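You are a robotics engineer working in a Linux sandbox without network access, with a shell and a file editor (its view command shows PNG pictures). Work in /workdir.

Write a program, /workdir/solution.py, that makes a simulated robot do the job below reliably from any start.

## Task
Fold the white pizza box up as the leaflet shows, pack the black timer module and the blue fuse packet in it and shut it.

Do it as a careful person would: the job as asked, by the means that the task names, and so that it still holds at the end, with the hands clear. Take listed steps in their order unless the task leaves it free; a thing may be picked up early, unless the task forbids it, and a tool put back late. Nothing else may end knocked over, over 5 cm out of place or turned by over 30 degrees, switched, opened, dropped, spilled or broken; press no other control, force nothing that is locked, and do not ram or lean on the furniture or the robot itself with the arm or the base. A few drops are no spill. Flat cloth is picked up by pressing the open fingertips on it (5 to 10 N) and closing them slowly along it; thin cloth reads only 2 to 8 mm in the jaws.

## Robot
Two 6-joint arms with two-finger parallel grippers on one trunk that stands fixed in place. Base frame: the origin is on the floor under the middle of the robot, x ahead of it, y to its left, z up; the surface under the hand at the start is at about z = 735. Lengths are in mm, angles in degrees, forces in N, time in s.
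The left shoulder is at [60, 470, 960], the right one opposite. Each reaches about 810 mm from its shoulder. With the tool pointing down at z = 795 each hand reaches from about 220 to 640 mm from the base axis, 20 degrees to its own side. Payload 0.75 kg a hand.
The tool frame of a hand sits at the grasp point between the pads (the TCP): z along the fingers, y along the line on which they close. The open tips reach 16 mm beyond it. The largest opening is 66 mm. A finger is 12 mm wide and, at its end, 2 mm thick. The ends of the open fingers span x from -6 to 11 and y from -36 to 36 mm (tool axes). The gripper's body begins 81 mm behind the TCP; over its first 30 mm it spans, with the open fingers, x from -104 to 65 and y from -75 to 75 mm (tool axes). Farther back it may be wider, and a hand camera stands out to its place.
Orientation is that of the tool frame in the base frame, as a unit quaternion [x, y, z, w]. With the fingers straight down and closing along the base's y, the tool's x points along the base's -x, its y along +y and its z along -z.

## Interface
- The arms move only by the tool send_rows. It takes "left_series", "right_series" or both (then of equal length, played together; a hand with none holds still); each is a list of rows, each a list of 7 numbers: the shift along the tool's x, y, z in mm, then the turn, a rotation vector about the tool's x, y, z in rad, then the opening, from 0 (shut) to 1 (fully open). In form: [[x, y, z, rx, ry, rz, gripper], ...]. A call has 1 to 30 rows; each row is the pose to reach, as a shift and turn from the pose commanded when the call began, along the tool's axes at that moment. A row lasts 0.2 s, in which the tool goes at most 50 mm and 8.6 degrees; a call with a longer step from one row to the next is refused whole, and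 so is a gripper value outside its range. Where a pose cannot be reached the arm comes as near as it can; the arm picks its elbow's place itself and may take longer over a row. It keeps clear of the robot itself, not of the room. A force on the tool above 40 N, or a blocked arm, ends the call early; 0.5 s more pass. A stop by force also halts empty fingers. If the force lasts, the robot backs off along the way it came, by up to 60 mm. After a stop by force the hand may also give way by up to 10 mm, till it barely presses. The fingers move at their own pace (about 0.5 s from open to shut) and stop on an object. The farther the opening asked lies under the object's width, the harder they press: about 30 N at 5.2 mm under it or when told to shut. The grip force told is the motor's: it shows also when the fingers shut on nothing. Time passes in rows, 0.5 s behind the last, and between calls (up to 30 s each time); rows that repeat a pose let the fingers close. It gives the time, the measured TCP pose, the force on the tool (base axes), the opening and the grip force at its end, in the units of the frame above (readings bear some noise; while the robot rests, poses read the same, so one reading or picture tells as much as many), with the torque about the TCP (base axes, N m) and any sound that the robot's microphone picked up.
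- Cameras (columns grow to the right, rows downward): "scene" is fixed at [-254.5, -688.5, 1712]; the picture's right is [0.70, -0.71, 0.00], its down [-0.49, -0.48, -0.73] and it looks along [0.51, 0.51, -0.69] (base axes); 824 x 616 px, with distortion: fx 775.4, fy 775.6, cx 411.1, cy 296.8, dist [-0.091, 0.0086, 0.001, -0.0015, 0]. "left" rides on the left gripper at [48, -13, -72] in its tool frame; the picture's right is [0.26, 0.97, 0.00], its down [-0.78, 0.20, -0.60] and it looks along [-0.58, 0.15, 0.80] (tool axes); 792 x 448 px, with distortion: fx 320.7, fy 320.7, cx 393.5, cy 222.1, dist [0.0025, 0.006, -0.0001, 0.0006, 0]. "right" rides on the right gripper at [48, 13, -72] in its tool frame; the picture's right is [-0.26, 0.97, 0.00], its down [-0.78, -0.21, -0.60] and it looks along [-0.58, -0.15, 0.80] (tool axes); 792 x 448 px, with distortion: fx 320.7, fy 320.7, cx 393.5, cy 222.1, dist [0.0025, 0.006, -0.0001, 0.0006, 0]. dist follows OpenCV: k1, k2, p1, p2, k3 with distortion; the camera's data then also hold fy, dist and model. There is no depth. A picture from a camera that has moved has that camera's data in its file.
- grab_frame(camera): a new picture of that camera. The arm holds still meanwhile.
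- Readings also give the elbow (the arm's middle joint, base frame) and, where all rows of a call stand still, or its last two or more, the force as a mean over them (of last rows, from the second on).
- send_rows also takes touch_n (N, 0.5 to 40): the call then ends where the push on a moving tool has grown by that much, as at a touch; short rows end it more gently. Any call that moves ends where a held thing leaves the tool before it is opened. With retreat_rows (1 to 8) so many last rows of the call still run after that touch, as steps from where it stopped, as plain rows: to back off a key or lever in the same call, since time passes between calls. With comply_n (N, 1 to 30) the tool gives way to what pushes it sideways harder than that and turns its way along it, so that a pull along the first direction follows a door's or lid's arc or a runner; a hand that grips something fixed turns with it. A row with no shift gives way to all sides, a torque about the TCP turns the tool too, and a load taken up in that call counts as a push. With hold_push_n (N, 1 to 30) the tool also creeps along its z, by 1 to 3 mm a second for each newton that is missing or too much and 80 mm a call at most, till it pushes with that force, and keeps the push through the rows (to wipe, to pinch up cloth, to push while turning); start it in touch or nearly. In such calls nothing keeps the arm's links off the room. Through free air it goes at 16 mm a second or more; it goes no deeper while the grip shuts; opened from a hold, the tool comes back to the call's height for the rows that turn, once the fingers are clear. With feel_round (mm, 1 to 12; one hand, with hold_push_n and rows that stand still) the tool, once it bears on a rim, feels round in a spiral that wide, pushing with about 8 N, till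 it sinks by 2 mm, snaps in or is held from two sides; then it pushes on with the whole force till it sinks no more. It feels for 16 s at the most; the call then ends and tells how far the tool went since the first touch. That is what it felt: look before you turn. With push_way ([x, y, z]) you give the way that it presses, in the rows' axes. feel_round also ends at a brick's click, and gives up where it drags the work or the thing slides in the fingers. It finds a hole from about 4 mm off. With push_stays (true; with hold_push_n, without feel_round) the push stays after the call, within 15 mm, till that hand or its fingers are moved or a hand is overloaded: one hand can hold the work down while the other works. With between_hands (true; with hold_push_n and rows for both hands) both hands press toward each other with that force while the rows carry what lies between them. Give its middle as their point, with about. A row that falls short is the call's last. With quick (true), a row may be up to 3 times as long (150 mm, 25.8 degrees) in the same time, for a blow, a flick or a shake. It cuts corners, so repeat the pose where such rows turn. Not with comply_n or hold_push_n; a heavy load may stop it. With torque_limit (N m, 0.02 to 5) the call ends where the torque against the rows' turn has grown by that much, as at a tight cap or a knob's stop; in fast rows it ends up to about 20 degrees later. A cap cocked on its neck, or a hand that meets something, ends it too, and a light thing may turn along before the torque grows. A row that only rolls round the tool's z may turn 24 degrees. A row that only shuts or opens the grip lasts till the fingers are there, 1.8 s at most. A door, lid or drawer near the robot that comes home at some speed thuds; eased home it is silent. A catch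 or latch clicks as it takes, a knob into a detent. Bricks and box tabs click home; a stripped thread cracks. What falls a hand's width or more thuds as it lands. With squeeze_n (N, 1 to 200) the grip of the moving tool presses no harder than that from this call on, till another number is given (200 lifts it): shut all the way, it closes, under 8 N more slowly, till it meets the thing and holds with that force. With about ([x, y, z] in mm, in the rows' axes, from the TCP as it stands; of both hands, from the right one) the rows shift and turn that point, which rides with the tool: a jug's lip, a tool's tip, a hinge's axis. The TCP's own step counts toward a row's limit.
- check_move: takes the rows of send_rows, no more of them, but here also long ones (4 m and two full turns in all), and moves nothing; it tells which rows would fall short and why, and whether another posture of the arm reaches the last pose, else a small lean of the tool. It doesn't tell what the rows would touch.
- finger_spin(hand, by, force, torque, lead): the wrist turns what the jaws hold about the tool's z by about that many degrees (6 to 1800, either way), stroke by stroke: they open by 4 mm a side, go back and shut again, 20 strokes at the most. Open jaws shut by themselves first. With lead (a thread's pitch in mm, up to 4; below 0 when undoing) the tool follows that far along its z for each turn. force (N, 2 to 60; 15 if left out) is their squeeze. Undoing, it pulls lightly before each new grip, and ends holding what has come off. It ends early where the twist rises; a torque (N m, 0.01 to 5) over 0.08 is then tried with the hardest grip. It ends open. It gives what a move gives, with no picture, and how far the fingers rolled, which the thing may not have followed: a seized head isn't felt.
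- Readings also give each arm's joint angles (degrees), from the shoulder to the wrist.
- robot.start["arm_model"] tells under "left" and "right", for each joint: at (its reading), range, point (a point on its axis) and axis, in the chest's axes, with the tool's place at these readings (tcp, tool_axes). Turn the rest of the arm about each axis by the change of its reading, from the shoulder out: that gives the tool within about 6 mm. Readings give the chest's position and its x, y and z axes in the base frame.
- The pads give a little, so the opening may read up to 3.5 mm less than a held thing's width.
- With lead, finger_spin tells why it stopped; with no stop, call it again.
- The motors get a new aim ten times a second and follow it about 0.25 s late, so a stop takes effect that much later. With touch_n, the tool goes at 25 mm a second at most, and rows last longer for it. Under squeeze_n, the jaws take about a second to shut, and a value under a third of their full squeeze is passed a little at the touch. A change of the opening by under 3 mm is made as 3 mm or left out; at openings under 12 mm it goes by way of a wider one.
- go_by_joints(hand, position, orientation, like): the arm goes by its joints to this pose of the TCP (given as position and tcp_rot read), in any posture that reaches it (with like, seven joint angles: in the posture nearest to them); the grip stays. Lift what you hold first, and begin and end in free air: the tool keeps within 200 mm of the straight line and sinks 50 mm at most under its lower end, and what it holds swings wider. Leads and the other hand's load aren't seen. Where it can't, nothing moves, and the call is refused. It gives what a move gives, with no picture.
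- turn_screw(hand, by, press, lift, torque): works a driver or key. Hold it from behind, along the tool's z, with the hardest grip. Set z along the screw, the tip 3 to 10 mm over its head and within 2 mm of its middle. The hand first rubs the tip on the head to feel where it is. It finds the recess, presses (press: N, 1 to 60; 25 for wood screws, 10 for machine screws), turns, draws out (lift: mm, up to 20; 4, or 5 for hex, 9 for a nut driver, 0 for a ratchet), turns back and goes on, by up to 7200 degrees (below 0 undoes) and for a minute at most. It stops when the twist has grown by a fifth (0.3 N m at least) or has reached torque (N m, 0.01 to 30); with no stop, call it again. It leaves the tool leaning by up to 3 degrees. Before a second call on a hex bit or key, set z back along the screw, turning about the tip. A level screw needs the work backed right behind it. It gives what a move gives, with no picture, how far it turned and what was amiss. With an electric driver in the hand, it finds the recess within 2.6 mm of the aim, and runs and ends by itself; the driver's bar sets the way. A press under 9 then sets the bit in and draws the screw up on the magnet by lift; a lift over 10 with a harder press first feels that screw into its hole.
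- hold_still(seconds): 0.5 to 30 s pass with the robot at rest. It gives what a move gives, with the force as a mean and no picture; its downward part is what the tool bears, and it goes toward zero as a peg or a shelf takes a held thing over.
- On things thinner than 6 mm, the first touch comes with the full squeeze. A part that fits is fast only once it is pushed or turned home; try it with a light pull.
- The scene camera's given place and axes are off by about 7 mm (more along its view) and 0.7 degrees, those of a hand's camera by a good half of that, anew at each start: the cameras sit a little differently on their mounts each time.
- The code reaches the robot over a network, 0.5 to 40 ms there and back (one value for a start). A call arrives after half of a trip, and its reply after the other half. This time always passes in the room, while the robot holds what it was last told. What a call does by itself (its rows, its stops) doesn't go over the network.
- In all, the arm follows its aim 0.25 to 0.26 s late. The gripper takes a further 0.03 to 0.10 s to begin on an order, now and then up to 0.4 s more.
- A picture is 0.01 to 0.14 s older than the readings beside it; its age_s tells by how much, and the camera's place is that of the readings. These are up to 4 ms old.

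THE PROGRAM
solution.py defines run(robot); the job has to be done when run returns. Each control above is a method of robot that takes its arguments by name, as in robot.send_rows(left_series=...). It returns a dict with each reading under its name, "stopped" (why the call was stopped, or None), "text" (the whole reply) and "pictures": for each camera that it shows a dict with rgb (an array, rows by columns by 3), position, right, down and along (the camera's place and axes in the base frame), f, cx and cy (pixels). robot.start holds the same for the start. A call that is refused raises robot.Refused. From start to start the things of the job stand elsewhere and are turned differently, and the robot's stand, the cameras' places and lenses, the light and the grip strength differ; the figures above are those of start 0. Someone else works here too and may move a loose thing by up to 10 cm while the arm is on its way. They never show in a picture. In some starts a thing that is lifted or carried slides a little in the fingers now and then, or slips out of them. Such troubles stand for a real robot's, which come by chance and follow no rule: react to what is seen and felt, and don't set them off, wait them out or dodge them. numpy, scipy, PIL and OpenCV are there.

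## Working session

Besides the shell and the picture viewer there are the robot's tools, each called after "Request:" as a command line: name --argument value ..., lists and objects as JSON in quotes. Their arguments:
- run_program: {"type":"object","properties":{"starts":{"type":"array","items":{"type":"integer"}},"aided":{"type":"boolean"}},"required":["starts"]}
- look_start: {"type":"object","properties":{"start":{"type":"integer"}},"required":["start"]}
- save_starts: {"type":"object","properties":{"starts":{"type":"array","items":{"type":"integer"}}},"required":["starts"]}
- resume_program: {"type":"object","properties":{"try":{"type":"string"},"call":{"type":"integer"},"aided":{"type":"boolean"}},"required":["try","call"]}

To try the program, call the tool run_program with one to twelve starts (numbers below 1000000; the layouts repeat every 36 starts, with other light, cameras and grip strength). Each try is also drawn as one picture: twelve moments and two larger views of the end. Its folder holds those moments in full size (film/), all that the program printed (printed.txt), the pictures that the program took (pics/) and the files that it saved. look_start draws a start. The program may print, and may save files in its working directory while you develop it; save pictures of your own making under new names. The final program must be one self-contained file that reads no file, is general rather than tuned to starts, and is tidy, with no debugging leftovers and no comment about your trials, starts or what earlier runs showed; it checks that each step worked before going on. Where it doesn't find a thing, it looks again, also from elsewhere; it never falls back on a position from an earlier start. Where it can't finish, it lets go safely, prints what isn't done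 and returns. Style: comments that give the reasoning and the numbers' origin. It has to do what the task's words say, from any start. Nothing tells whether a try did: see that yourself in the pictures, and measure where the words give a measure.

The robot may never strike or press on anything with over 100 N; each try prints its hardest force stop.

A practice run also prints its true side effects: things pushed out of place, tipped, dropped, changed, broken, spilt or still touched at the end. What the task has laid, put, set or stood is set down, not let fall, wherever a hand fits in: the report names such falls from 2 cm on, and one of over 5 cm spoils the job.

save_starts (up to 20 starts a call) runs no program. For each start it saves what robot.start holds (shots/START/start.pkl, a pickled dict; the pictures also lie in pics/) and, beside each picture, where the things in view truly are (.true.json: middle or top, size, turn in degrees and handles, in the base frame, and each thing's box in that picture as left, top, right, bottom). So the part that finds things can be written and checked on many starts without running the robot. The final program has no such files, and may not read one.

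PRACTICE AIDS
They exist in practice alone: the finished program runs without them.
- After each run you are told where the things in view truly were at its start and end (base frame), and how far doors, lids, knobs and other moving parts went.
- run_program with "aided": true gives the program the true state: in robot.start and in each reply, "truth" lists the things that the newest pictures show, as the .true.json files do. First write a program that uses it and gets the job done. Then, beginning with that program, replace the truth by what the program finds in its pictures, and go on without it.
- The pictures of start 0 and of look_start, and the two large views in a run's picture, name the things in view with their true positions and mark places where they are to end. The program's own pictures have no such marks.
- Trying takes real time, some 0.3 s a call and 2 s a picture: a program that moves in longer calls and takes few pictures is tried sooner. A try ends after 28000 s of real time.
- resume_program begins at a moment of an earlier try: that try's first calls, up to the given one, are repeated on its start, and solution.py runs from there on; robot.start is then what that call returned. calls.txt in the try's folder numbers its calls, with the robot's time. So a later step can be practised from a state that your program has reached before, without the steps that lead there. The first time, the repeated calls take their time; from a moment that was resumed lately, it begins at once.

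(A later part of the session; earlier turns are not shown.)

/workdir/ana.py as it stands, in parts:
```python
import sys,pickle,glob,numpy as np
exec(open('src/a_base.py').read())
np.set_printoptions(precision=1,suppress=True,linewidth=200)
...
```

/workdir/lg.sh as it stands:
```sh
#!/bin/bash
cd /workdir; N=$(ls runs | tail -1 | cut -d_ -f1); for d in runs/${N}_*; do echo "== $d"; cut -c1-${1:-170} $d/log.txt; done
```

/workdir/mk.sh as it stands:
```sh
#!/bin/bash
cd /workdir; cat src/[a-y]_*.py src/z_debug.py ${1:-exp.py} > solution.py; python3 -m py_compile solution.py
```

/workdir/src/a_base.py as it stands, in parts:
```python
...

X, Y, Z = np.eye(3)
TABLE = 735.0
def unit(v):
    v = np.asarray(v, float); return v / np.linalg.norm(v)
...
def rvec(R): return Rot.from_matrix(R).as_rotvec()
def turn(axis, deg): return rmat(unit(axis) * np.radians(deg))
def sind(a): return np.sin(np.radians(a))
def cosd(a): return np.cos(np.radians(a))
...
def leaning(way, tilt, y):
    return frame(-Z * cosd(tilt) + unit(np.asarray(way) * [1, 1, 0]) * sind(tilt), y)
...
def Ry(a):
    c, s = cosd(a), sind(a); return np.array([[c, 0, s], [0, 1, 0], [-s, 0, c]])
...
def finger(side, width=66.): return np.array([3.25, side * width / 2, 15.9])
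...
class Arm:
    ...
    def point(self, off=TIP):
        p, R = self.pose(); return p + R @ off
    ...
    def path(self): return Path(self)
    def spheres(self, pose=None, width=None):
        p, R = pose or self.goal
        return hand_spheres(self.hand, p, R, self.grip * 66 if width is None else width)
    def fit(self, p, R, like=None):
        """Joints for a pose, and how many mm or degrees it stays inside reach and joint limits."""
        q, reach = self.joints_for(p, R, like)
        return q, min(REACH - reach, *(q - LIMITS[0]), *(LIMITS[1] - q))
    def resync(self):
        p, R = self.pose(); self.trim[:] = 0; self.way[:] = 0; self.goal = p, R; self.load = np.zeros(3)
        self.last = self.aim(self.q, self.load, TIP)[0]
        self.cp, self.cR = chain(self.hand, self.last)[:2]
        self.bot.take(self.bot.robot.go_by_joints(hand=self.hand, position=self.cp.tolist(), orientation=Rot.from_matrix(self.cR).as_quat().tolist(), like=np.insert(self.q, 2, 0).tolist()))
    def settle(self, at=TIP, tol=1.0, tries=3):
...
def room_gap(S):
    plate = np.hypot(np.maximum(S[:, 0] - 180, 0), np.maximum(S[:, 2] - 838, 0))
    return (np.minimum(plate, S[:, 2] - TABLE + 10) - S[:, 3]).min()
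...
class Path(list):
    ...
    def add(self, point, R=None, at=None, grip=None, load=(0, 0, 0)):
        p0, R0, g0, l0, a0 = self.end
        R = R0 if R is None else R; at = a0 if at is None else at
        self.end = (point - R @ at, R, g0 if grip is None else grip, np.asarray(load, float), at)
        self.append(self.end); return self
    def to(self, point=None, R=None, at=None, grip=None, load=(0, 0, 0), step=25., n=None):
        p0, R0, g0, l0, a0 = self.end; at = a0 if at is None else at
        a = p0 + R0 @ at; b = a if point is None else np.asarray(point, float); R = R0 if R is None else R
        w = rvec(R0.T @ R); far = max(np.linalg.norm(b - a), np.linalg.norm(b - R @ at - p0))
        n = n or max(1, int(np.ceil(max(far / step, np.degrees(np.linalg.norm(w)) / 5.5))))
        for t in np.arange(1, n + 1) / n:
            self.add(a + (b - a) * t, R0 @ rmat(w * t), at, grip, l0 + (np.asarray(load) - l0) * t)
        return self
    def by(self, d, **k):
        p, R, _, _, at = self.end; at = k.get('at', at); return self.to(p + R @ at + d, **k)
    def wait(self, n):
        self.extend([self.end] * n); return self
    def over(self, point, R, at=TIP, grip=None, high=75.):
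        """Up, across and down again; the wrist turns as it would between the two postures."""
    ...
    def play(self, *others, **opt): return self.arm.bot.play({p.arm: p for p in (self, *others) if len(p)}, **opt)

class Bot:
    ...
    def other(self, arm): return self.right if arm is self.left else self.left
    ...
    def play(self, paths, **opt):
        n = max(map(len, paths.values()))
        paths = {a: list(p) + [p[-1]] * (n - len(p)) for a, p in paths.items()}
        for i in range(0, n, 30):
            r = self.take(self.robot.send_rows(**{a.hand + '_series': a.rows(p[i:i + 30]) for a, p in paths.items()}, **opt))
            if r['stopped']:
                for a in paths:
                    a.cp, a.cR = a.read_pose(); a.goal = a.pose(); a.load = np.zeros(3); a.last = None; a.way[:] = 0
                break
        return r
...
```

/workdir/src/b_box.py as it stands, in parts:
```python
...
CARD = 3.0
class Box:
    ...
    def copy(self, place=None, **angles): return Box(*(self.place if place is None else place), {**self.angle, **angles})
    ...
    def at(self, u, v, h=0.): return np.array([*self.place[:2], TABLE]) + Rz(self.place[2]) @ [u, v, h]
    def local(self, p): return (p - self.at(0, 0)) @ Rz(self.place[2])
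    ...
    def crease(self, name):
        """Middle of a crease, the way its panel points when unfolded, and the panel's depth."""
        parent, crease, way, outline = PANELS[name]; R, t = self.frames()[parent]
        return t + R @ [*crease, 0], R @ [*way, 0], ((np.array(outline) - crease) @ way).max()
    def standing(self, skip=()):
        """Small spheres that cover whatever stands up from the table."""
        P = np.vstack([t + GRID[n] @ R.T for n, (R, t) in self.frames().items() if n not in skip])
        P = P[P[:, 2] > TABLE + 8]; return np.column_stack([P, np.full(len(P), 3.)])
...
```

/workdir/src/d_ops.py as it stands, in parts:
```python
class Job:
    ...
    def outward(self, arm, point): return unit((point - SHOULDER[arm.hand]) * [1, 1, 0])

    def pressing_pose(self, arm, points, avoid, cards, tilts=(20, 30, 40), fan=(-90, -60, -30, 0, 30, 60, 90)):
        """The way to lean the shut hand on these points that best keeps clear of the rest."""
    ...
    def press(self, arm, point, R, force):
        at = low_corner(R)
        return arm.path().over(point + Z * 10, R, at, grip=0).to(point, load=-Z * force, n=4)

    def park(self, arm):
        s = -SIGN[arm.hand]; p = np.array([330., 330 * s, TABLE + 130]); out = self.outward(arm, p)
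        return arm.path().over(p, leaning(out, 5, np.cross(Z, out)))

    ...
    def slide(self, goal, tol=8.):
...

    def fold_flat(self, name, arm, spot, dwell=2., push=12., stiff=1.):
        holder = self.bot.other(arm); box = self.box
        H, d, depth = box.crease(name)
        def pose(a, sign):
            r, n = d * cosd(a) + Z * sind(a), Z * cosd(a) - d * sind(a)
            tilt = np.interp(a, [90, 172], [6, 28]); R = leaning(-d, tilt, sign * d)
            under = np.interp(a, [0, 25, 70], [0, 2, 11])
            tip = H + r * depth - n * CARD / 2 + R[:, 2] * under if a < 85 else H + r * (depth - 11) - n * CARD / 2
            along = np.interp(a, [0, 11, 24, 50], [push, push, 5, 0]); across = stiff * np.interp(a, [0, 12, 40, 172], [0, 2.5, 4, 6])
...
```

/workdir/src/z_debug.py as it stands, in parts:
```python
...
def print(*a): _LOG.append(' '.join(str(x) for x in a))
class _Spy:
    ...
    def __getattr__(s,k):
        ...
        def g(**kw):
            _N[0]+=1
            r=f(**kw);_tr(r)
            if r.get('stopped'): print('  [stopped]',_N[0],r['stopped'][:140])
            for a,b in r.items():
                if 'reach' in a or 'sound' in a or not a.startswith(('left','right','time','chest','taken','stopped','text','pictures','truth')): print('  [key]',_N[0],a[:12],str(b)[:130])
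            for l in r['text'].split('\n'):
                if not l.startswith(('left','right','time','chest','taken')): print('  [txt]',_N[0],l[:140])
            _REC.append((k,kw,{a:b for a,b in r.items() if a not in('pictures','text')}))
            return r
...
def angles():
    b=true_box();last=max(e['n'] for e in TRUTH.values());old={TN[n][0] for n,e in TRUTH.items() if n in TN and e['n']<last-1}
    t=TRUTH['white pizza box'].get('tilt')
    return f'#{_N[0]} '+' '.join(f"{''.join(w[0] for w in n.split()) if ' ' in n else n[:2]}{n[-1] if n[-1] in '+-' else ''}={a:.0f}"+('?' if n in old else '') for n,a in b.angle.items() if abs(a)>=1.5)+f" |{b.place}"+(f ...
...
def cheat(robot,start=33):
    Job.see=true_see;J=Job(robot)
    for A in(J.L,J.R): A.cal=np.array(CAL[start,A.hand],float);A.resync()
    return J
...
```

Request:
run_program --starts '[33]' --aided true

```text
start 33: the program ran to its end; ended at 71 s after 82 calls; force stops 1, the hardest at 40 N; side effects: none; picture: runs/023_start33/film.png
truly, at the start (base frame, mm): white pizza box middle [401.0, 39.0, 736.0], turned -3.0 degrees; black timer module middle [427.0, -329.0, 752.0], turned -172.0 degrees; white pizza box inside top [401.0, 41.0, 738.0], turned -3.0 degrees; blue fuse packet middle [416.0, -250.0, 752.0], turned -172.0 degrees; white pizza box left side middle [288.0, 46.0, 736.0], turned to 0.0 degrees (shut 90.0, open 0.0); white pizza box left back ear middle [293.0, 128.0, 736.0], turned to 0.0 degrees (shut 90.0, open 0.0); white pizza box back wall middle [405.0, 122.0, 736.0], turned to -0.0 degrees (shut 90.0, open 0.0); white pizza box front wall middle [396.0, -44.0, 736.0], turned to -0.0 degrees (shut 90.0, open 0.0); white pizza box left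 front ear middle [283.0, -39.0, 736.0], turned to -0.0 degrees (shut 90.0, open 0.0); white pizza box wall top middle [394.0, -69.0, 736.0], turned to -0.0 degrees (shut 90.0, open 0.0); white pizza box inner wall middle [393.0, -93.0, 736.0], turned to 0.0 degrees (shut 90.0, open 0.0); white pizza box left lid wing middle [308.0, 209.0, 736.0], turned to 0.0 degrees (shut 90.0, open 0.0); white pizza box lid middle [410.0, 200.0, 736.0], turned to -0.0 degrees (shut 90.0, open 0.0); white pizza box right side middle [514.0, 32.0, 736.0], turned to 0.0 degrees (shut 90.0, open 0.0); small goods board middle [421.0, -284.0, 739.0], turned -172.0 degrees; white pizza box right back ear middle [518.0, 115.0, 736.0], turned to 0.0 degrees (shut 90.0, open 0.0)
truly, at the end (base frame, mm): white pizza box middle [424.0, 131.0, 737.0], turned -2.0 degrees; black timer module middle [427.0, -329.0, 752.0], turned -172.0 degrees; white pizza box inside top [424.0, 133.0, 738.0], turned -2.0 degrees; blue fuse packet middle [416.0, -250.0, 752.0], turned -172.0 degrees; white pizza box left lid wing middle [326.0, 298.0, 737.0], turned to 0.1 degrees (shut 90.0, open 0.0); small goods board middle [421.0, -284.0, 739.0], turned -172.0 degrees; white pizza box lid middle [429.0, 292.0, 737.0], turned to -0.0 degrees (shut 90.0, open 0.0); white pizza box lid flap middle [431.0, 366.0, 737.0], turned to 0.1 degrees (shut 90.0, open 0.0); white pizza box left back ear middle [314.0, 217.0, 737.0], turned to 1.0 degrees (shut 90.0, open 0.0); white pizza box back wall middle [427.0, 214.0, 737.0], turned to -0.0 degrees (shut 90.0, open 0.0); white pizza box right lid wing middle [532.0, 292.0, 737.0], turned to 0.4 degrees (shut 90.0, open 0.0); white pizza box left side middle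 [311.0, 134.0, 737.0], turned to 0.7 degrees (shut 90.0, open 0.0); white pizza box right back ear middle [539.0, 210.0, 737.0], turned to 0.6 degrees (shut 90.0, open 0.0); white pizza box left front ear middle [309.0, 53.0, 752.0], turned to 34.4 degrees (shut 90.0, open 0.0); yellow towel middle [609.0, -437.0, 759.0], its own corners [[627.0, -353.0, 738.0], [683.0, -443.0, 740.0], [641.0, -587.0, 748.0], [632.0, -372.0, 775.0]], 24% lying open; white pizza box right side middle [537.0, 128.0, 737.0], turned to 1.2 degrees (shut 90.0, open 0.0)
truly, parts that move: white pizza box left side turns from 90 (shut) to 0 (open) degrees: 0 at the start, 0 to 10.1 on the way, 0.7 at the end; white pizza box left back ear turns from 90 (shut) to 0 (open) degrees: 0 at the start, 0 to 1 on the way, 1 at the end; white pizza box back wall turns from 90 (shut) to 0 (open) degrees: -0 at the start, -0 to 0.6 on the way, -0 at the end; white pizza box front wall turns from 90 (shut) to 0 (open) degrees: -0 at the start, -0 to 0.1 on the way, 0.1 at the end; white pizza box left front ear turns from 90 (shut) to 0 (open) degrees: -0 at the start, -0 to 93.1 on the way, 34.4 at the end; white pizza box wall top turns from 90 (shut) to 0 (open) degrees: -0 at the start, -0 to 0.2 on the way, 0.2 at the end; white pizza box inner wall turns from 90 (shut) to 0 (open) degrees: 0 at the start, 0 to 0 on the way, -0 at the end; white pizza box left lid wing turns from 90 (shut) to 0 (open) degrees: 0 at the start, 0 to 0.1 on the way, 0.1 at the end
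```

```bash
cd /workdir && ./lg.sh
```

```text
== runs/023_start33
slide [-0.7 40.9 33.4] 1 [ 60. 185.   3.] [  0. -85.   3.] 29 30
slide [-8.4 -3.8  7.9] 1 [ 60. 185.   3.] [-65. -85.   3.] 29 30
#9  |[405.6  80.7  27.1]
land [-107.6 -117.1   -0.8] [-0.7  1.6  2.7] [-2.6  3.5 25.7] #17  |[406.   80.1  27.2]
push [-107.6 -114.3    0. ] [-4.6 -8.5  2.3] [-3.3  4.8 28.4] #20  |[406.1  80.1  27.2]
lift [-106.3 -102.2   38.3] [-3.1 -6.9 -4.3] [-4.6  7.5 27.4] #23 fe-=15 |[406.2  80.6  27.4]
free [-107.4 -122.3   58.5] [-0.4  0.7 -1.5] [-3.2  3.3 26.1] #26 fe-=15 |[406.3  80.4  27.4]
under ear [-126.4  -95.7    1.5] [-5.4 -2.7  2.5] [-5.1  5.6 28.2] #34 fe-=15 |[407.3  79.5  27.5]
along [-124.9  -86.     1.3] [-9.7 -8.6  6.9] [-4.2  5.2 27.6] #37 fe-=25 |[407.4  79.5  27.5]
along [-123.2  -77.7    1.1] [-15.3 -16.9  11.9] [-4.2  7.1 27.7] #40 fe-=37 |[409.3  81.7  26.6]
  [stopped] 41 stopped in row 6 (right hand): the force on the tool passed its limit at 40 N (the readings are from after the stop); the commanded pose is 
  [key] 41 stops so far 1, the hardest at 40 N
  [txt] 41 stops so far: 1, the hardest at 40 N
  [txt] 41 stopped in row 6 (right hand): the force on the tool passed its limit at 40 N (the readings are from after the stop); the commanded pose is 
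mid [-118.7  -52.6    0.7] [3.  2.6 1.1] [-0.8  2.2  3. ] #43 fe-=54 |[416.5  92.7  21.2]
  [key] 44 stops so far 1, the hardest at 40 N
  [txt] 44 stops so far: 1, the hardest at 40 N
45 [-118.2   -0.    20.7] [-114.5    1.    33.2] [-5.3 -3.5  0.1] [0.6 1.  3.1] #46 si-=10 fe-=93 si+=2 |[417.1 101.9   4.6] t2
  [key] 47 stops so far 1, the hardest at 40 N
  [txt] 47 stops so far: 1, the hardest at 40 N
70 [-104.8   -0.    30.5] [-94.4  -3.9  45.6] [-4.5 -3.2  0.3] [-0.4  0.7  1.7] #49 fe-=54 |[425.7 129.9  -0.9]
  [key] 50 stops so far 1, the hardest at 40 N
  [txt] 50 stops so far: 1, the hardest at 40 N
95 [-90.2  -0.   33.3] [-78.8  -3.9  46.6] [-5.9 -4.4  0.7] [1.  0.2 1. ] #52 fe-=46 |[425.2 131.4  -1.4]
  [key] 53 stops so far 1, the hardest at 40 N
  [txt] 53 stops so far: 1, the hardest at 40 N
120 [-76.9  -0.   29.8] [-67.2  -5.9  41.2] [ 6.8  4.5 -1.1] [0.3 0.1 0.6] #55 fe-=46 |[425.2 131.4  -1.4]
  [key] 56 stops so far 1, the hardest at 40 N
  [txt] 56 stops so far: 1, the hardest at 40 N
145 [-66.3   0.   21. ] [-59.5  -4.5  32.2] [ 6.7  4.2 -1.3] [0.1 0.6 1. ] #58 fe-=46 |[425.2 131.4  -1.4]
  [key] 59 stops so far 1, the hardest at 40 N
  [txt] 59 stops so far: 1, the hardest at 40 N
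168 [-60.7  -0.    9.6] [-54.1  -3.   21.1] [ 4.6  3.8 -0.9] [-0.6  0.8  0.6] #61 fe-=46 |[425.2 131.4  -1.4]
  [key] 62 stops so far 1, the hardest at 40 N
  [txt] 62 stops so far: 1, the hardest at 40 N
flat [-63.2  -8.8   4.4] [1.2 0.4 2. ] [-0.5 -0.1  0.5] #64 fe-=32 |[424.8 131.1  -1.5]
  [key] 65 stops so far 1, the hardest at 40 N
  [txt] 65 stops so far: 1, the hardest at 40 N
back 145 [-66.3   0.   21. ] [-60.4  -0.4  33.9] [-4.4 -3.3  0.1] [-0.4  0.4  0.4] #67 fe-=34 |[424.3 130.9  -1.6]
  [key] 68 stops so far 1, the hardest at 40 N
  [txt] 68 stops so far: 1, the hardest at 40 N
back 120 [-76.9  -0.   29.8] [-71.8  -1.   42.2] [-5.5 -3.7  0.6] [0.1 0.9 1.3] #70 fe-=34 |[424.3 130.9  -1.6]
  [key] 71 stops so far 1, the hardest at 40 N
  [txt] 71 stops so far: 1, the hardest at 40 N
back 95 [-90.2  -0.   33.3] [-85.1  -0.4  46.6] [-5.4 -3.1  1.4] [ 1.7  1.2 -0.1] #73 fe-=34 |[424.3 130.9  -1.6]
  [key] 74 stops so far 1, the hardest at 40 N
  [txt] 74 stops so far: 1, the hardest at 40 N
back 70 [-104.8   -0.    30.5] [-98.3  -2.3  42.9] [ 5.1  3.9 -0.9] [0.4 0.  0.5] #76 fe-=34 |[424.3 130.9  -1.6]
  [key] 77 stops so far 1, the hardest at 40 N
  [txt] 77 stops so far: 1, the hardest at 40 N
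free [-99.1  -2.   94.5] [-0.8  0.4 -2.4] [-0.1  0.4 -0.1] #79 fe-=34 |[424.3 130.9  -1.6]
  [key] 80 stops so far 1, the hardest at 40 N
  [txt] 80 stops so far: 1, the hardest at 40 N
  [key] 81 stops so far 1, the hardest at 40 N
  [txt] 81 stops so far: 1, the hardest at 40 N
#82 fe-=34 |[424.2 130.9  -1.7]
```

```bash
cd /workdir
python3 - <<'E'
s=open('src/z_debug.py').read()
s=s.replace("'taken','stopped','text'","'taken','stop','text'").replace("('left','right','time','chest','taken')): print('  [txt]'","('left','right','time','chest','taken','stop')): print('  [txt]'")
open('src/z_debug.py','w').write(s)
E
cat > exp.py <<'E'
def main(robot):
    J=cheat(robot);J.edge=245
    J.slide((400,80,30));print(angles())
    A,Hd=J.L,J.R;box=J.see()
    def hold(u,v,way,tilt=25,N=15):
        R=leaning(way,tilt,np.cross(Z,way));return J.press(Hd,box.at(u,v,CARD),R,N)
    def log(s,f): J.see(A);print(s,box.local(A.point(f)),box.local(box.at(0,0)+A.force),Hd.force,angles())
    H=box.at(-91.5,0,1.5);d=box.U;depth=225.8
    sign=min((1,-1),key=lambda s:abs(A.fit(box.at(134,0),leaning(-d,8,s*d))[0][5]));f=finger(sign);R=leaning(-d,8,sign*d)
    def edge(a): return H+(d*cosd(a)+Z*sind(a))*depth-(Z*cosd(a)-d*sind(a))*1.5
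    hold(-110,0,box.U+box.V*.6,30).play(A.path().over(edge(0)+d*4+Z*10,R,f,grip=1));A.settle(f)
    A.path().to(edge(0)+d*4,at=f,load=-Z*1.5,n=3).play();log('land',f)
    A.path().to(edge(0),at=f,load=-d*4-Z*.7,n=4).play();log('push',f)
    for st in ((.4,.8,1.4,2.2,3.2,4.5,6,8,10),(12,14.5,17,20,23,26),(29,32,35,38,41,44,47)):
        P=A.path()
        for a in st: P.add(edge(a),leaning(-d,8+a*.3,sign*d),f,load=-(d*cosd(a)+Z*sind(a))*4+Z*.7)
        P.play();log('lift',f)
    P=A.path()
    for a in range(42,-1,-6): P.add(edge(max(a,1)),leaning(-d,8+a*.3,sign*d),f,load=-(d*cosd(a)+Z*sind(a))*np.interp(a,[0,15,30],[0,0,3]))
    P.by(d*12).by(Z*30).play(Hd.path().wait(10).to(n=2).by(Z*40));log('free',f)
    A,Hd=Hd,A
    box=J.box;H,d,depth=box.crease('side-')
    sign=min((1,-1),key=lambda s:abs(A.fit(H,leaning(-d,8,s*d))[0][5]));f=finger(sign);R=leaning(-d,35,sign*d)
    hold(25,10,J.outward(Hd,box.at(0,0)),20).play(A.path().over(box.at(-144,0,12),R,f,grip=1));A.settle(f)
    A.path().to(box.at(-142,0,2),at=f,n=2).to(box.at(-127,0,2),n=4).play();log('under',f)
    def pose(a):
        r,n=d*cosd(a)+Z*sind(a),Z*cosd(a)-d*sind(a)
        R=leaning(-d,np.interp(a,[20,90,172],[35,6,28]),sign*d)
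        return (H+r*depth-n*1.5+R[:,2]*11 if a<85 else H+r*(depth-11)-n*1.5),R,f,1.,n*2
    a0=20
    for a1 in (45,70,95,120,145,168):
        P=A.path()
        for a in np.linspace(a0,a1,5)[1:]: P.to(*pose(a),step=8)
        P.play();log(f'{a1} {box.local(pose(a1)[0])}',f);a0=a1
    A.path().to(at=f,load=-Z*8,n=2).wait(5).play();log('flat',f)
    for a1 in (145,120,95,70):
        P=A.path()
        for a in np.linspace(a0,a1,5)[1:]: P.to(*pose(a)[:4],step=8)
        P.play();log(f'back {a1} {box.local(pose(a1)[0])}',f);a0=a1
    A.path().by(Z*50).play();log('free',f)
    Hd.path().to(n=2).by(Z*50).play()
    J.park(J.L).play(J.park(J.R));J.see();print(angles())
E
./mk.sh
```

```text
(no output)
```

Request:
run_program --starts '[33]' --aided true

```text
start 33: the program ran to its end; ended at 66 s after 78 calls; force stops 0; side effects: none; picture: runs/024_start33/film.png
truly, at the start (base frame, mm): white pizza box middle [401.0, 39.0, 736.0], turned -3.0 degrees; black timer module middle [427.0, -329.0, 752.0], turned -172.0 degrees; white pizza box inside top [401.0, 41.0, 738.0], turned -3.0 degrees; blue fuse packet middle [416.0, -250.0, 752.0], turned -172.0 degrees; white pizza box left side middle [288.0, 46.0, 736.0], turned to 0.0 degrees (shut 90.0, open 0.0); white pizza box left back ear middle [293.0, 128.0, 736.0], turned to 0.0 degrees (shut 90.0, open 0.0); white pizza box back wall middle [405.0, 122.0, 736.0], turned to -0.0 degrees (shut 90.0, open 0.0); white pizza box front wall middle [396.0, -44.0, 736.0], turned to -0.0 degrees (shut 90.0, open 0.0); white pizza box left front ear middle [283.0, -39.0, 736.0], turned to -0.0 degrees (shut 90.0, open 0.0); white pizza box wall top middle [394.0, -69.0, 736.0],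 turned to -0.0 degrees (shut 90.0, open 0.0); white pizza box inner wall middle [393.0, -93.0, 736.0], turned to 0.0 degrees (shut 90.0, open 0.0); white pizza box left lid wing middle [308.0, 209.0, 736.0], turned to 0.0 degrees (shut 90.0, open 0.0); white pizza box lid middle [410.0, 200.0, 736.0], turned to -0.0 degrees (shut 90.0, open 0.0); white pizza box right side middle [514.0, 32.0, 736.0], turned to 0.0 degrees (shut 90.0, open 0.0); small goods board middle [421.0, -284.0, 739.0], turned -172.0 degrees; white pizza box right back ear middle [518.0, 115.0, 736.0], turned to 0.0 degrees (shut 90.0, open 0.0)
truly, at the end (base frame, mm): white pizza box middle [422.0, 95.0, 737.0], turned 29.0 degrees; black timer module middle [427.0, -329.0, 752.0], turned -172.0 degrees; white pizza box inside top [422.0, 96.0, 738.0], turned 29.0 degrees; blue fuse packet middle [416.0, -250.0, 752.0], turned -172.0 degrees; white pizza box lid flap middle [310.0, 301.0, 737.0], turned to 0.1 degrees (shut 90.0, open 0.0); white pizza box lid middle [345.0, 236.0, 737.0], turned to -0.1 degrees (shut 90.0, open 0.0); white pizza box right lid wing middle [434.0, 288.0, 737.0], turned to 0.1 degrees (shut 90.0, open 0.0); white pizza box left lid wing middle [254.0, 190.0, 737.0], turned to 0.8 degrees (shut 90.0, open 0.0); white pizza box back wall middle [383.0, 168.0, 737.0], turned to 0.1 degrees (shut 90.0, open 0.0); small goods board middle [421.0, -284.0, 739.0], turned -172.0 degrees; white pizza box right back ear middle [482.0, 221.0, 737.0], turned to -0.0 degrees (shut 90.0, open 0.0); white pizza box left back ear middle [284.0, 113.0, 737.0], turned to 0.1 degrees (shut 90.0, open 0.0); white pizza box right side middle [522.0, 149.0, 737.0], turned to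 1.0 degrees (shut 90.0, open 0.0); white pizza box left side middle [323.0, 41.0, 737.0], turned to 0.1 degrees (shut 90.0, open 0.0); yellow towel middle [609.0, -437.0, 759.0], its own corners [[627.0, -353.0, 738.0], [683.0, -443.0, 740.0], [641.0, -587.0, 748.0], [632.0, -372.0, 775.0]], 24% lying open; white pizza box left front ear middle [364.0, -34.0, 737.0], turned to 0.2 degrees (shut 90.0, open 0.0)
truly, parts that move: white pizza box left side turns from 90 (shut) to 0 (open) degrees: 0 at the start, 0 to 0.1 on the way, 0.1 at the end; white pizza box left back ear turns from 90 (shut) to 0 (open) degrees: 0 at the start, 0 to 0.1 on the way, 0.1 at the end; white pizza box back wall turns from 90 (shut) to 0 (open) degrees: -0 at the start, -0 to 0.1 on the way, 0.1 at the end; white pizza box front wall turns from 90 (shut) to 0 (open) degrees: -0 at the start, -0 to 0.7 on the way, 0.5 at the end; white pizza box left front ear turns from 90 (shut) to 0 (open) degrees: -0 at the start, -0 to 0.2 on the way, 0.2 at the end; white pizza box wall top turns from 90 (shut) to 0 (open) degrees: -0 at the start, -0 to 0.2 on the way, 0.2 at the end; white pizza box inner wall turns from 90 (shut) to 0 (open) degrees: 0 at the start, 0 to 0 on the way, -0 at the end; white pizza box left lid wing turns from 90 (shut) to 0 (open) degrees: 0 at the start, 0 to 0.8 on the way, 0.8 at the end
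```

```bash
cd /workdir && ./lg.sh
```

```text
== runs/024_start33
slide [-0.7 40.9 33.4] 1 [ 60. 185.   3.] [  0. -85.   3.] 29 30
slide [-9.  -4.1  7.7] 1 [ 60. 185.   3.] [-65. -85.   3.] 29 30
#9  |[404.4  80.6  27.5]
land [139.8  -1.    0.5] [-0.3 -1.2  7.1] [-3.3 -7.4 25.1] #17  |[404.5  80.9  27.6]
push [135.   -0.7   0.1] [ 7.  -0.  -1.7] [ -5.1 -10.7  29.2] #20  |[404.5  80.9  27.6]
lift [121.9  -6.3  42. ] [ 2.  -3.2 -3.1] [-2.  -7.  25.5] #23  |[404.6  81.2  27.6]
lift [96.1 -5.9 96.2] [ 0.6  1.  -2. ] [-4.4 -7.9 26.4] #26  |[404.6  81.2  27.6]
lift [ 51.3  -4.3 164.1] [ 3.6 -8.3 -0.4] [-3.3 -7.2 25.5] #29  |[404.6  81.2  27.6]
free [148.1  -0.5  35.2] [-0.7  0.6 -2.6] [ 0.7  3.5 -2.7] #32  |[405.1  81.9  27.5]
  [key] 33 right hand o row 15 (row 15: the arm would meet the robot's body; short by 22.0 mm and 0.0 degrees)
  [key] 34 right hand o row 1 (row 1: the arm would meet the robot's body; short by 4.0 mm and 0.0 degrees)
  [key] 35 right hand o row 1 (row 1: the arm would meet the robot's body; short by 4.0 mm and 1.0 degrees)
  [key] 36 right hand o row 1 (row 1: the arm would meet the robot's body; short by 4.0 mm and 0.0 degrees)
  [key] 37 right hand o row 1 (row 1: the arm would meet the robot's body; short by 6.0 mm and 0.0 degrees)
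under [-144.    -0.5   33.8] [-1.2 -0.6  1.4] [-3.8  4.7 25.8] #39  |[405.4  81.7  27.5]
45 [-118.2    0.    20.7] [-132.4   -1.4   54.6] [-2.8 -2.8  0.8] [-5.1  5.3 25.9] #42  |[405.4  81.6  27.5]
70 [-104.8    0.    30.5] [-123.5   -2.6   65.5] [-16.3  -9.2   7.7] [-4.3  5.8 22.4] #45  |[406.7  82.1  27.6]
95 [-90.2   0.   33.3] [-113.3    0.8   72.6] [-24.7 -13.6  14.6] [ 0.8 10.2 22.2] #48  |[420.1  93.7  28.5]
120 [-76.9   0.   29.8] [-104.2    1.3   65.8] [-13.6  -5.5   8. ] [ 3.  10.6 22.5] #51  |[423.8  97.2  28.7]
145 [-66.3   0.   21. ] [-93.5   2.   58.4] [-17.4  -7.8  10.5] [ 4.1 12.8 20.8] #54  |[426.4 100.1  29. ]
168 [-60.7   0.    9.6] [-86.7   2.9  50.2] [-16.7  -8.3  12.6] [ 3.1 11.9 22.4] #57  |[426.7 100.5  29. ]
flat [-94.8  -4.1  19.7] [0.6 0.7 1. ] [ 1.6  8.9 23.6] #60  |[426.7 100.1  28.9]
back 145 [-66.3   0.   21. ] [-98.   -1.4  38.9] [-13.3  -6.8  -1.9] [ 2.9  9.5 23.2] #63  |[426.7 100.1  29. ]
back 120 [-76.9   0.   29.8] [-104.9    0.2   51.1] [-10.5  -5.5   0.1] [ 2.  10.  21.9] #66  |[426.7 100.1  29. ]
back 95 [-90.2   0.   33.3] [-109.1   -2.4   61.1] [-4.8 -3.1  0.6] [ 1.1  8.1 22.9] #69  |[426.7 100.1  29. ]
back 70 [-104.8    0.    30.5] [-122.1   -1.    60.3] [ 4.3  3.9 -2.3] [ 1.5  7.9 22.4] #72  |[426.7 100.   29. ]
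free [-119.9   -0.3  111.1] [-0.2 -1.  -2.2] [ 2.6  8.5 23.1] #75  |[426.7  99.8  29.1]
#78  |[422.4  94.8  28.6]
```

```bash
cd /workdir && cat > exp.py <<'E'
def main(robot):
    J=cheat(robot);J.edge=245
    J.slide((410,80,30));print(angles())
    A,Hd=J.L,J.R;box=J.see()
    def hold(u,v,way,tilt=25,N=15):
        R=leaning(way,tilt,np.cross(Z,way));return J.press(Hd,box.at(u,v,CARD),R,N)
    def log(s,f,see=True):
        if see: J.see()
        print(s,box.local(A.point(f)),box.local(box.at(0,0)+A.force),[TRUTH[n]['now'] for n in('left side','right side')],TRUTH['right side']['centre'],TRUTH['right side']['n']-_N[0])
    hold(-110,0,box.U+box.V*.6,30).play()
    for P0,tilt in ((4,8),(8,8),(8,20),(8,0)):
        box=J.see();print('trial',P0,tilt,angles())
        H=box.at(-91.5,0,1.5);d=box.U;depth=225.8
        sign=min((1,-1),key=lambda s:abs(A.fit(box.at(134,0),leaning(-d,8,s*d))[0][5]));f=finger(sign);R=leaning(-d,tilt,sign*d)
        def edge(a): return H+(d*cosd(a)+Z*sind(a))*depth-(Z*cosd(a)-d*sind(a))*1.5
        A.path().over(edge(0)+d*4+Z*10,R,f,grip=1,high=20).play();A.settle(f)
        A.path().to(edge(0)+d*4,at=f,load=-Z*1.5,n=3).play();log('land',f,0)
        A.path().to(edge(0),at=f,load=-d*P0-Z*.7,n=4).play();log('push',f,0)
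        for a in (.2,.6,1.2,2.5,5,9,14):
            A.path().add(edge(a),R,f,load=-(d*cosd(a)+Z*sind(a))*P0+Z*.3).play();log(f'lift {a}',f)
            if A.point(f)@d<edge(a)@d-5: break
        A.path().to(edge(0)+d*15+Z*20,at=f).play()
E
./mk.sh
```

```text
(no output)
```

Request:
run_program --starts '[33]' --aided true

```text
start 33: the program ran to its end; ended at 65 s after 83 calls; force stops 0; side effects: ship box left side is still touched; picture: runs/025_start33/film.png
truly, at the start (base frame, mm): white pizza box middle [401.0, 39.0, 736.0], turned -3.0 degrees; black timer module middle [427.0, -329.0, 752.0], turned -172.0 degrees; white pizza box inside top [401.0, 41.0, 738.0], turned -3.0 degrees; blue fuse packet middle [416.0, -250.0, 752.0], turned -172.0 degrees; white pizza box left side middle [288.0, 46.0, 736.0], turned to 0.0 degrees (shut 90.0, open 0.0); white pizza box left back ear middle [293.0, 128.0, 736.0], turned to 0.0 degrees (shut 90.0, open 0.0); white pizza box back wall middle [405.0, 122.0, 736.0], turned to -0.0 degrees (shut 90.0, open 0.0); white pizza box front wall middle [396.0, -44.0, 736.0], turned to -0.0 degrees (shut 90.0, open 0.0); white pizza box left front ear middle [283.0, -39.0, 736.0], turned to -0.0 degrees (shut 90.0, open 0.0); white pizza box wall top middle [394.0, -69.0, 736.0], turned to -0.0 degrees (shut 90.0, open 0.0); white pizza box inner wall middle [393.0, -93.0, 736.0], turned to 0.0 degrees (shut 90.0, open 0.0); white pizza box left lid wing middle [308.0, 209.0, 736.0], turned to 0.0 degrees (shut 90.0, open 0.0); white pizza box lid middle [410.0, 200.0, 736.0], turned to -0.0 degrees (shut 90.0, open 0.0); white pizza box right side middle [514.0, 32.0, 736.0],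 turned to 0.0 degrees (shut 90.0, open 0.0); small goods board middle [421.0, -284.0, 739.0], turned -172.0 degrees; white pizza box right back ear middle [518.0, 115.0, 736.0], turned to 0.0 degrees (shut 90.0, open 0.0)
truly, at the end (base frame, mm): white pizza box middle [415.0, 85.0, 736.0], turned 27.0 degrees; black timer module middle [427.0, -329.0, 752.0], turned -172.0 degrees; white pizza box inside top [415.0, 86.0, 738.0], turned 27.0 degrees; blue fuse packet middle [416.0, -250.0, 752.0], turned -172.0 degrees; white pizza box left side middle [315.0, 33.0, 736.0], turned to -0.0 degrees (shut 90.0, open 0.0); white pizza box right side middle [516.0, 136.0, 736.0], turned to -0.0 degrees (shut 90.0, open 0.0); white pizza box left front ear middle [353.0, -43.0, 737.0], turned to 0.4 degrees (shut 90.0, open 0.0); white pizza box left back ear middle [277.0, 107.0, 737.0], turned to 0.3 degrees (shut 90.0, open 0.0); white pizza box right front ear middle [555.0, 60.0, 737.0], turned to 0.0 degrees (shut 90.0, open 0.0); white pizza box right back ear middle [478.0, 210.0, 737.0], turned to 0.0 degrees (shut 90.0, open 0.0); white pizza box front wall middle [453.0, 10.0, 737.0], turned to 0.7 degrees (shut 90.0, open 0.0); white pizza box back wall middle [378.0, 159.0, 737.0], turned to 0.1 degrees (shut 90.0, open 0.0); white pizza box wall top middle [464.0, -12.0, 737.0], turned to 0.1 degrees (shut 90.0, open 0.0); white pizza box inner wall middle [476.0, -33.0, 737.0], turned to -0.0 degrees (shut 90.0, open 0.0); white pizza box left lid wing middle [249.0, 184.0, 737.0], turned to 1.4 degrees (shut 90.0, open 0.0); white pizza box right lid wing middle [432.0, 277.0, 737.0], turned to 0.1 degrees (shut 90.0, open 0.0)
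truly, parts that move: white pizza box left side turns from 90 (shut) to 0 (open) degrees: 0 at the start, 0 to 13.5 on the way, -0 at the end; white pizza box left back ear turns from 90 (shut) to 0 (open) degrees: 0 at the start, 0 to 0.3 on the way, 0.3 at the end; white pizza box back wall turns from 90 (shut) to 0 (open) degrees: -0 at the start, -0 to 3.5 on the way, 0.1 at the end; white pizza box front wall turns from 90 (shut) to 0 (open) degrees: -0 at the start, -0 to 2 on the way, 0.7 at the end; white pizza box left front ear turns from 90 (shut) to 0 (open) degrees: -0 at the start, -0 to 0.4 on the way, 0.4 at the end; white pizza box wall top turns from 90 (shut) to 0 (open) degrees: -0 at the start, -0 to 0.2 on the way, 0.1 at the end; white pizza box inner wall turns from 90 (shut) to 0 (open) degrees: 0 at the start, 0 to 0 on the way, -0 at the end; white pizza box left lid wing turns from 90 (shut) to 0 (open) degrees: 0 at the start, 0 to 1.6 on the way, 1.4 at the end
and + '_series': a.rows(p[i:i + 30]) for a, p in paths.items()}, **opt))
                  ~~~~~~~~~~~~~~~~~~~~^^^^^^^^^^^^^^^^^^^^^^^^^^^^^^^^^^^^^^^^^^^^^^^^^^^^^^^^^^^^^^^^^^^^^^^^^^^^^^
  File "solution.py", line 379, in g
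    r=f(**kw);_tr(r)
           ~~~~~~~~~~~~^^
Refused: row 1 steps farther than a row can; nothing moved
```

```bash
cd /workdir && ./lg.sh
```

```text
== runs/025_start33
slide [ 9.3 40.9 33.4] 1 [ 60. 185.   3.] [  0. -85.   3.] 28 29
slide [-5.8 -3.6  8.2] 1 [ 60. 185.   3.] [-65. -85.   3.] 29 30
#9  |[415.6  82.7  26.6]
trial 4 8 #12  |[415.7  82.8  26.5]
land [138.4  -0.3  -0.4] [-0.4  0.1  5.8] [-0.0, 0.0] [517.0, 134.0, 737.0] 0
push [134.8  -0.5   0.7] [ 6.8 -0.8 -1.4] [0.1, 0.0] [517.0, 134.0, 737.0] 0
lift 0.2 [134.7  -0.3   2.7] [ 8.1 -6.5 -2.4] [0.7, 0.0] [517.0, 134.0, 739.0] 0
lift 0.6 [134.6  -0.3   3.7] [ 8.2 -3.1 -2.3] [1.0, 0.0] [517.0, 134.0, 740.0] 0
lift 1.2 [134.8  -0.6   5.8] [ 7.3 -3.2 -2.7] [1.4, 0.0] [517.0, 134.0, 742.0] 0
lift 2.5 [134.6  -0.4   9.8] [ 8.7 -7.6 -2.1] [2.6, 0.0] [517.0, 134.0, 746.0] 0
lift 5 [134.3   0.1  20. ] [ 8.  -6.8 -1.8] [5.1, 0.7] [516.0, 134.0, 755.0] 0
lift 9 [132.1  -0.3  35.2] [ 9.6 -7.5 -1.3] [8.7, 1.8] [514.0, 133.0, 768.0] 0
lift 14 [128.6  -0.1  54.9] [ 7.9 -8.5 -1.1] [13.5, 3.2] [511.0, 132.0, 786.0] 0
trial 8 8 #32  |[415.8  83.7  26.6]
land [139.4   0.3   0.1] [ 1.6 -1.   5.8] [-0.0, 0.8] [517.0, 135.0, 737.0] 0
push [134.9  -0.3   0.7] [14.3 -8.3 -2.4] [0.1, 0.8] [517.0, 135.0, 737.0] 0
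lift 0.2 [134.7   0.1   1.2] [11.2 -2.  -2.3] [0.4, 0.8] [517.0, 135.0, 739.0] 0
lift 0.6 [134.9  -0.2   4.2] [12.6 -4.6 -2.3] [1.0, 0.8] [517.0, 135.0, 740.0] 0
lift 1.2 [134.6  -0.6   8.3] [ 9.6  0.1 -2.3] [2.1, 0.8] [517.0, 135.0, 744.0] 0
lift 2.5 [134.3  -0.1  10.9] [13.9 -6.3 -2.3] [2.9, 0.8] [517.0, 135.0, 747.0] 0
lift 5 [133.8   0.6  19. ] [10.9 -2.1 -2.6] [5.0, 0.8] [516.0, 135.0, 755.0] 0
lift 9 [131.6   0.4  35.7] [13.1 -7.5 -1.5] [8.9, 1.5] [514.0, 134.0, 769.0] 0
lift 14 [128.1   0.4  54.5] [12.1 -6.3 -0.7] [13.4, 3.4] [511.0, 133.0, 785.0] 0
trial 8 20 #52  |[415.6  84.2  26.8]
  [key] 57 left hand ou row 3 (row 3: joint 2 at its end (1 is at the shoulder); short by 6.0 mm and 1.0 degrees)
land [134.9   7.    1.4] [ 2.1 -1.6  7. ] [-0.0, -0.1] [517.0, 135.0, 737.0] 0
push [134.7   7.2   2.4] [13.5 -5.  -0.4] [-0.0, -0.0] [517.0, 135.0, 737.0] 0
lift 0.2 [134.8   7.1   2.4] [10.8 -0.1 -1.6] [-0.0, 0.1] [517.0, 135.0, 737.0] 0
lift 0.6 [133.9   6.7   5.5] [14.6 -6.2 -2.8] [0.6, 1.1] [517.0, 135.0, 739.0] 0
lift 1.2 [134.3   6.7   7.5] [15.4 -6.9 -2.6] [0.9, 1.3] [517.0, 135.0, 740.0] 0
lift 2.5 [133.7   7.7  10.8] [11.5  0.1  0.1] [1.5, 3.8] [516.0, 136.0, 743.0] 0
lift 5 [133.4   8.3  20.2] [12.3 -4.  -2.4] [3.9, 3.8] [515.0, 136.0, 752.0] 0
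lift 9 [131.3   7.5  36.4] [13.6 -6.4 -0.8] [7.6, 5.0] [514.0, 135.0, 765.0] 0
lift 14 [126.7   7.7  55. ] [13.5 -4.7  0.1] [12.2, 7.4] [511.0, 134.0, 783.0] 0
trial 8 0 #74  |[415.2  84.7  27.1]
land [137.5   3.2   3.3] [-1.6  6.2 10.3] [-0.0, 0.7] [516.0, 136.0, 737.0] 0
push [112.4  -6.2   2.7] [ 6.1 -4.5  2.9] [-0.0, -0.0] [516.0, 136.0, 736.0] 0
lift 0.2 [108.4  -6.9   2.9] [2.2 1.6 0.5] [-0.0, -0.0] [516.0, 136.0, 736.0] 0
Traceback (most recent call last):
  File "solution.py", line 416, in run
    try: main(_Spy(robot))
         ~~~~^^^^^^^^^^^^^
  File "solution.py", line 440, in main
    A.path().to(edge(0)+d*15+Z*20,at=f).play()
    ~~~~~~~~~~~~~~~~~~~~~~~~~~~~~~~~~~~~~~~~^^
  File "solution.py", line 187, in play
    def play(self, *others, **opt): return self.arm.bot.play({p.arm: p for p in (self, *others) if len(p)}, **opt)
                                           ~~~~~~~~~~~~~~~~~^^^^^^^^^^^^^^^^^^^^^^^^^^^^^^^^^^^^^^^^^^^^^^^^^^^^^^
  File "solution.py", line 200, in play
    r = self.take(self.robot.send_rows(**{a.hand + '_series': a.rows(p[i:i + 30]) for a, p in paths.items()}, **opt))
                  ~~~~~~~~~~~~~~~~~~~~^^^^^^^^^^^^^^^^^^^^^^^^^^^^^^^^^^^^^^^^^^^^^^^^^^^^^^^^^^^^^^^^^^^^^^^^^^^^^^
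  File "solution.py", line 379, in g
    r=f(**kw);_tr(r)
Refused: row 1 steps farther than a row can; nothing moved
```

```bash
cd /workdir
python3 - <<'E'
s=open('src/a_base.py').read()
old=s[s.index("            if r['stopped']:\n"):s.index("        return r\n    def hold")]
new="""            short = [v for k, v in r.items() if 'out of reach' in k]
            if short or r['stopped']:
                for a in paths: a.resync()
                raise Trouble((short or [r['stopped']])[0])
"""
s=s.replace(old,new).replace("X, Y, Z = np.eye(3)","class Trouble(Exception): pass\nX, Y, Z = np.eye(3)")
open('src/a_base.py','w').write(s)
s=open('src/d_ops.py').read()
s=s[:s.index("    def fold_flat")]
s+='''    def log(self, s, arm, f):
        box = self.box; self.see(arm); print(' ', s, box.local(arm.point(f)), box.local(box.at(0, 0) + arm.force), self.bot.other(arm).force, angles()); self.box = box

    def best_way(self, arm, ways):
        """Of several ways to do a stroke (each a list of path entries), the one with the most room."""
        def room(way):
            worst = 25.; q = None
            for point, R, at, grip, *_ in way:
                q, margin = arm.fit(point - R @ at, R, q)
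                worst = min(worst, margin + 5, abs(q[4]) - 5, room_gap(arm.spheres((point - R @ at, R), grip * 66)) + 8, (175 - abs(q[5])) / 3)
            return worst
        scores = {k: room(w) - cost for k, (cost, w) in ways.items()}
        key = max(scores, key=scores.get); print('  way', arm.hand, key, round(scores[key]))
        return key, np.vstack([arm.spheres((p - R @ at, R), g * 66) for p, R, at, g, *_ in ways[key][1]])

    def hold_down(self, arm, spots, avoid, cards, force=14):
        best = max(((*self.pressing_pose(arm, [p], [avoid], [cards]), p) for p in spots), key=lambda o: min(o[1], 20))
        print('  hold', arm.hand, self.box.local(best[2]), round(best[1]), best[0][:, 2])
        return self.press(arm, best[2], best[0], force)

    def lift_rest(self, name, far, arm, top=48.):
        """Press a panel flat and raise the far edge of the blank, which bends the panel's crease."""
        holder = self.bot.other(arm); H, d, _ = self.box.crease(name); d = -d
        def pose(a, sign, skew=0):
            box = self.box; H, d, _ = box.crease(name); d = -d
            E = box.crease(far); depth = (E[0] + E[1] * E[2] - H) @ d
            r = d * cosd(a) + Z * sind(a)
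            return H + r * depth - (Z * cosd(a) - d * sind(a)) * CARD / 2, leaning(-d, 8 + a * .3, sign * d) @ Ry(skew), finger(sign), 1., -r * 7 + Z * .3
        (sign,), S = self.best_way(arm, {(s,): (0, [pose(a, s) for a in (0, top / 2, top)]) for s in (1, -1)})
        raised = np.array([[*(H + np.cross(Z, d) * v + (d * cosd(top) + Z * sind(top)) * r), 3] for v in range(-150, 250, 25) for r in range(10, 200, 20)])
        tip, R, f, _, load = pose(0, sign)
        self.hold_down(holder, [H - d * 18 + np.cross(Z, d) * v + Z * 1.5 for v in (0,)], S, raised).play(arm.path().over(tip + d * 6 + Z * 40, R, f, grip=1))
        self.see(arm); tip, R, f, _, load = pose(0, sign)
        arm.path().to(tip + d * 5 + Z * 10, R, f).play(); arm.settle(f)
        arm.path().to(tip + d * 4, at=f, load=-Z * 1.5, n=3).wait(1).to(tip, load=load - Z, n=4).play()
        for a in (.2, .6, 1.2): arm.path().add(*pose(a, sign)).play()
        path = arm.path()
        for a in (2, 3, 4.5, 6, 8, 10, *np.arange(12.5, top + 1, 2.5)): path.add(*pose(a, sign))
        path.play(); self.log(f'top {self.box.local(pose(top, sign)[0])}', arm, f)
        path = arm.path()
        for a in np.arange(top - 5, 8, -5): path.add(*pose(a, sign)[:4], pose(a, sign)[4] * np.interp(a, [15, 30], [0, .5]))
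        path.by(d * 15).by(Z * 30).play(); holder.path().to(n=2).by(Z * 40).play()

    def fold_flat(self, name, arm, spots, dwell=1., stiff=1.):
        holder = self.bot.other(arm); a0 = self.box.angle[name]
        def pose(a, sign, skew):
            H, d, depth = self.box.crease(name)
            r, n = d * cosd(a) + Z * sind(a), Z * cosd(a) - d * sind(a)
            R = leaning(-d, np.interp(a, [20, 90, 172], [28, 6, 28]), sign * d) @ Ry(skew); down = unit(np.cross(np.cross(Z, d), R[:, 1])); down *= -np.sign(down[2])
            tip = H + r * depth - n * CARD / 2 + down * min(11, (depth * sind(a) - 1) / -down[2]) if a < 85 else H + r * (depth - 12) - n * CARD / 2
            return tip, R, finger(sign), 1., n * stiff * np.interp(a - a0, [0, 20, 160], [0, 2, 4])
        (sign, skew), S = self.best_way(arm, {(s, k): (abs(k) / 5, [pose(a, s, k) for a in (a0, 60, 90, 130, 170)]) for s in (1, -1) for k in (0, -15, 15, -30, 30)})
        d = self.box.crease(name)[1]; tip, R, f, _, _ = pose(a0, sign, skew)
        cards = np.vstack([self.box.standing(), self.box.copy(**{name: 90}).standing()])
        self.hold_down(holder, [self.box.at(*s, CARD) for s in spots], S, cards).play(arm.path().over(tip + d * 20 + Z * 30, R, f, grip=1))
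        self.see(arm); a0 = self.box.angle[name]; tip, R, f, _, _ = pose(a0, sign, skew)
        arm.path().to(tip + d * 16, R, f).play(); arm.settle(f)
        arm.path().to(tip, at=f, n=3).play(); self.log('under', arm, f); last = a0
        for a1 in (45, 70, 95, 120, 145, 168):
            path = arm.path()
            for a in np.linspace(last, a1, 5)[1:]: path.to(*pose(a, sign, skew), step=8)
            path.play(); self.log(f'{a1} {self.box.local(pose(a1, sign, skew)[0])}', arm, f); last = a1
        arm.path().to(at=f, load=-Z * 9, n=2).wait(int(dwell * 5)).play(); self.log('flat', arm, f)
        for a1 in (145, 120, 95, 75):
            path = arm.path()
            for a in np.linspace(last, a1, 4)[1:]: path.to(*pose(a, sign, skew)[:4], step=8)
            path.play(); self.log(f'back {a1} {self.box.local(pose(a1, sign, skew)[0])}', arm, f); last = a1
        arm.path().by(Z * 55).play(holder.path().to(n=2).by(Z * 70))
'''
open('src/d_ops.py','w').write(s)
E
cat > exp.py <<'E'
def main(robot):
    J=cheat(robot);J.edge=245
    J.slide((410,80,45));print(angles())
    J.lift_rest('side-','side+',J.L);J.see();print(angles())
    J.fold_flat('side-',J.R,[(20,0),(40,0)])
    J.park(J.L).play(J.park(J.R));J.see();print(angles())
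E
./mk.sh
```

```text
(no output)
```

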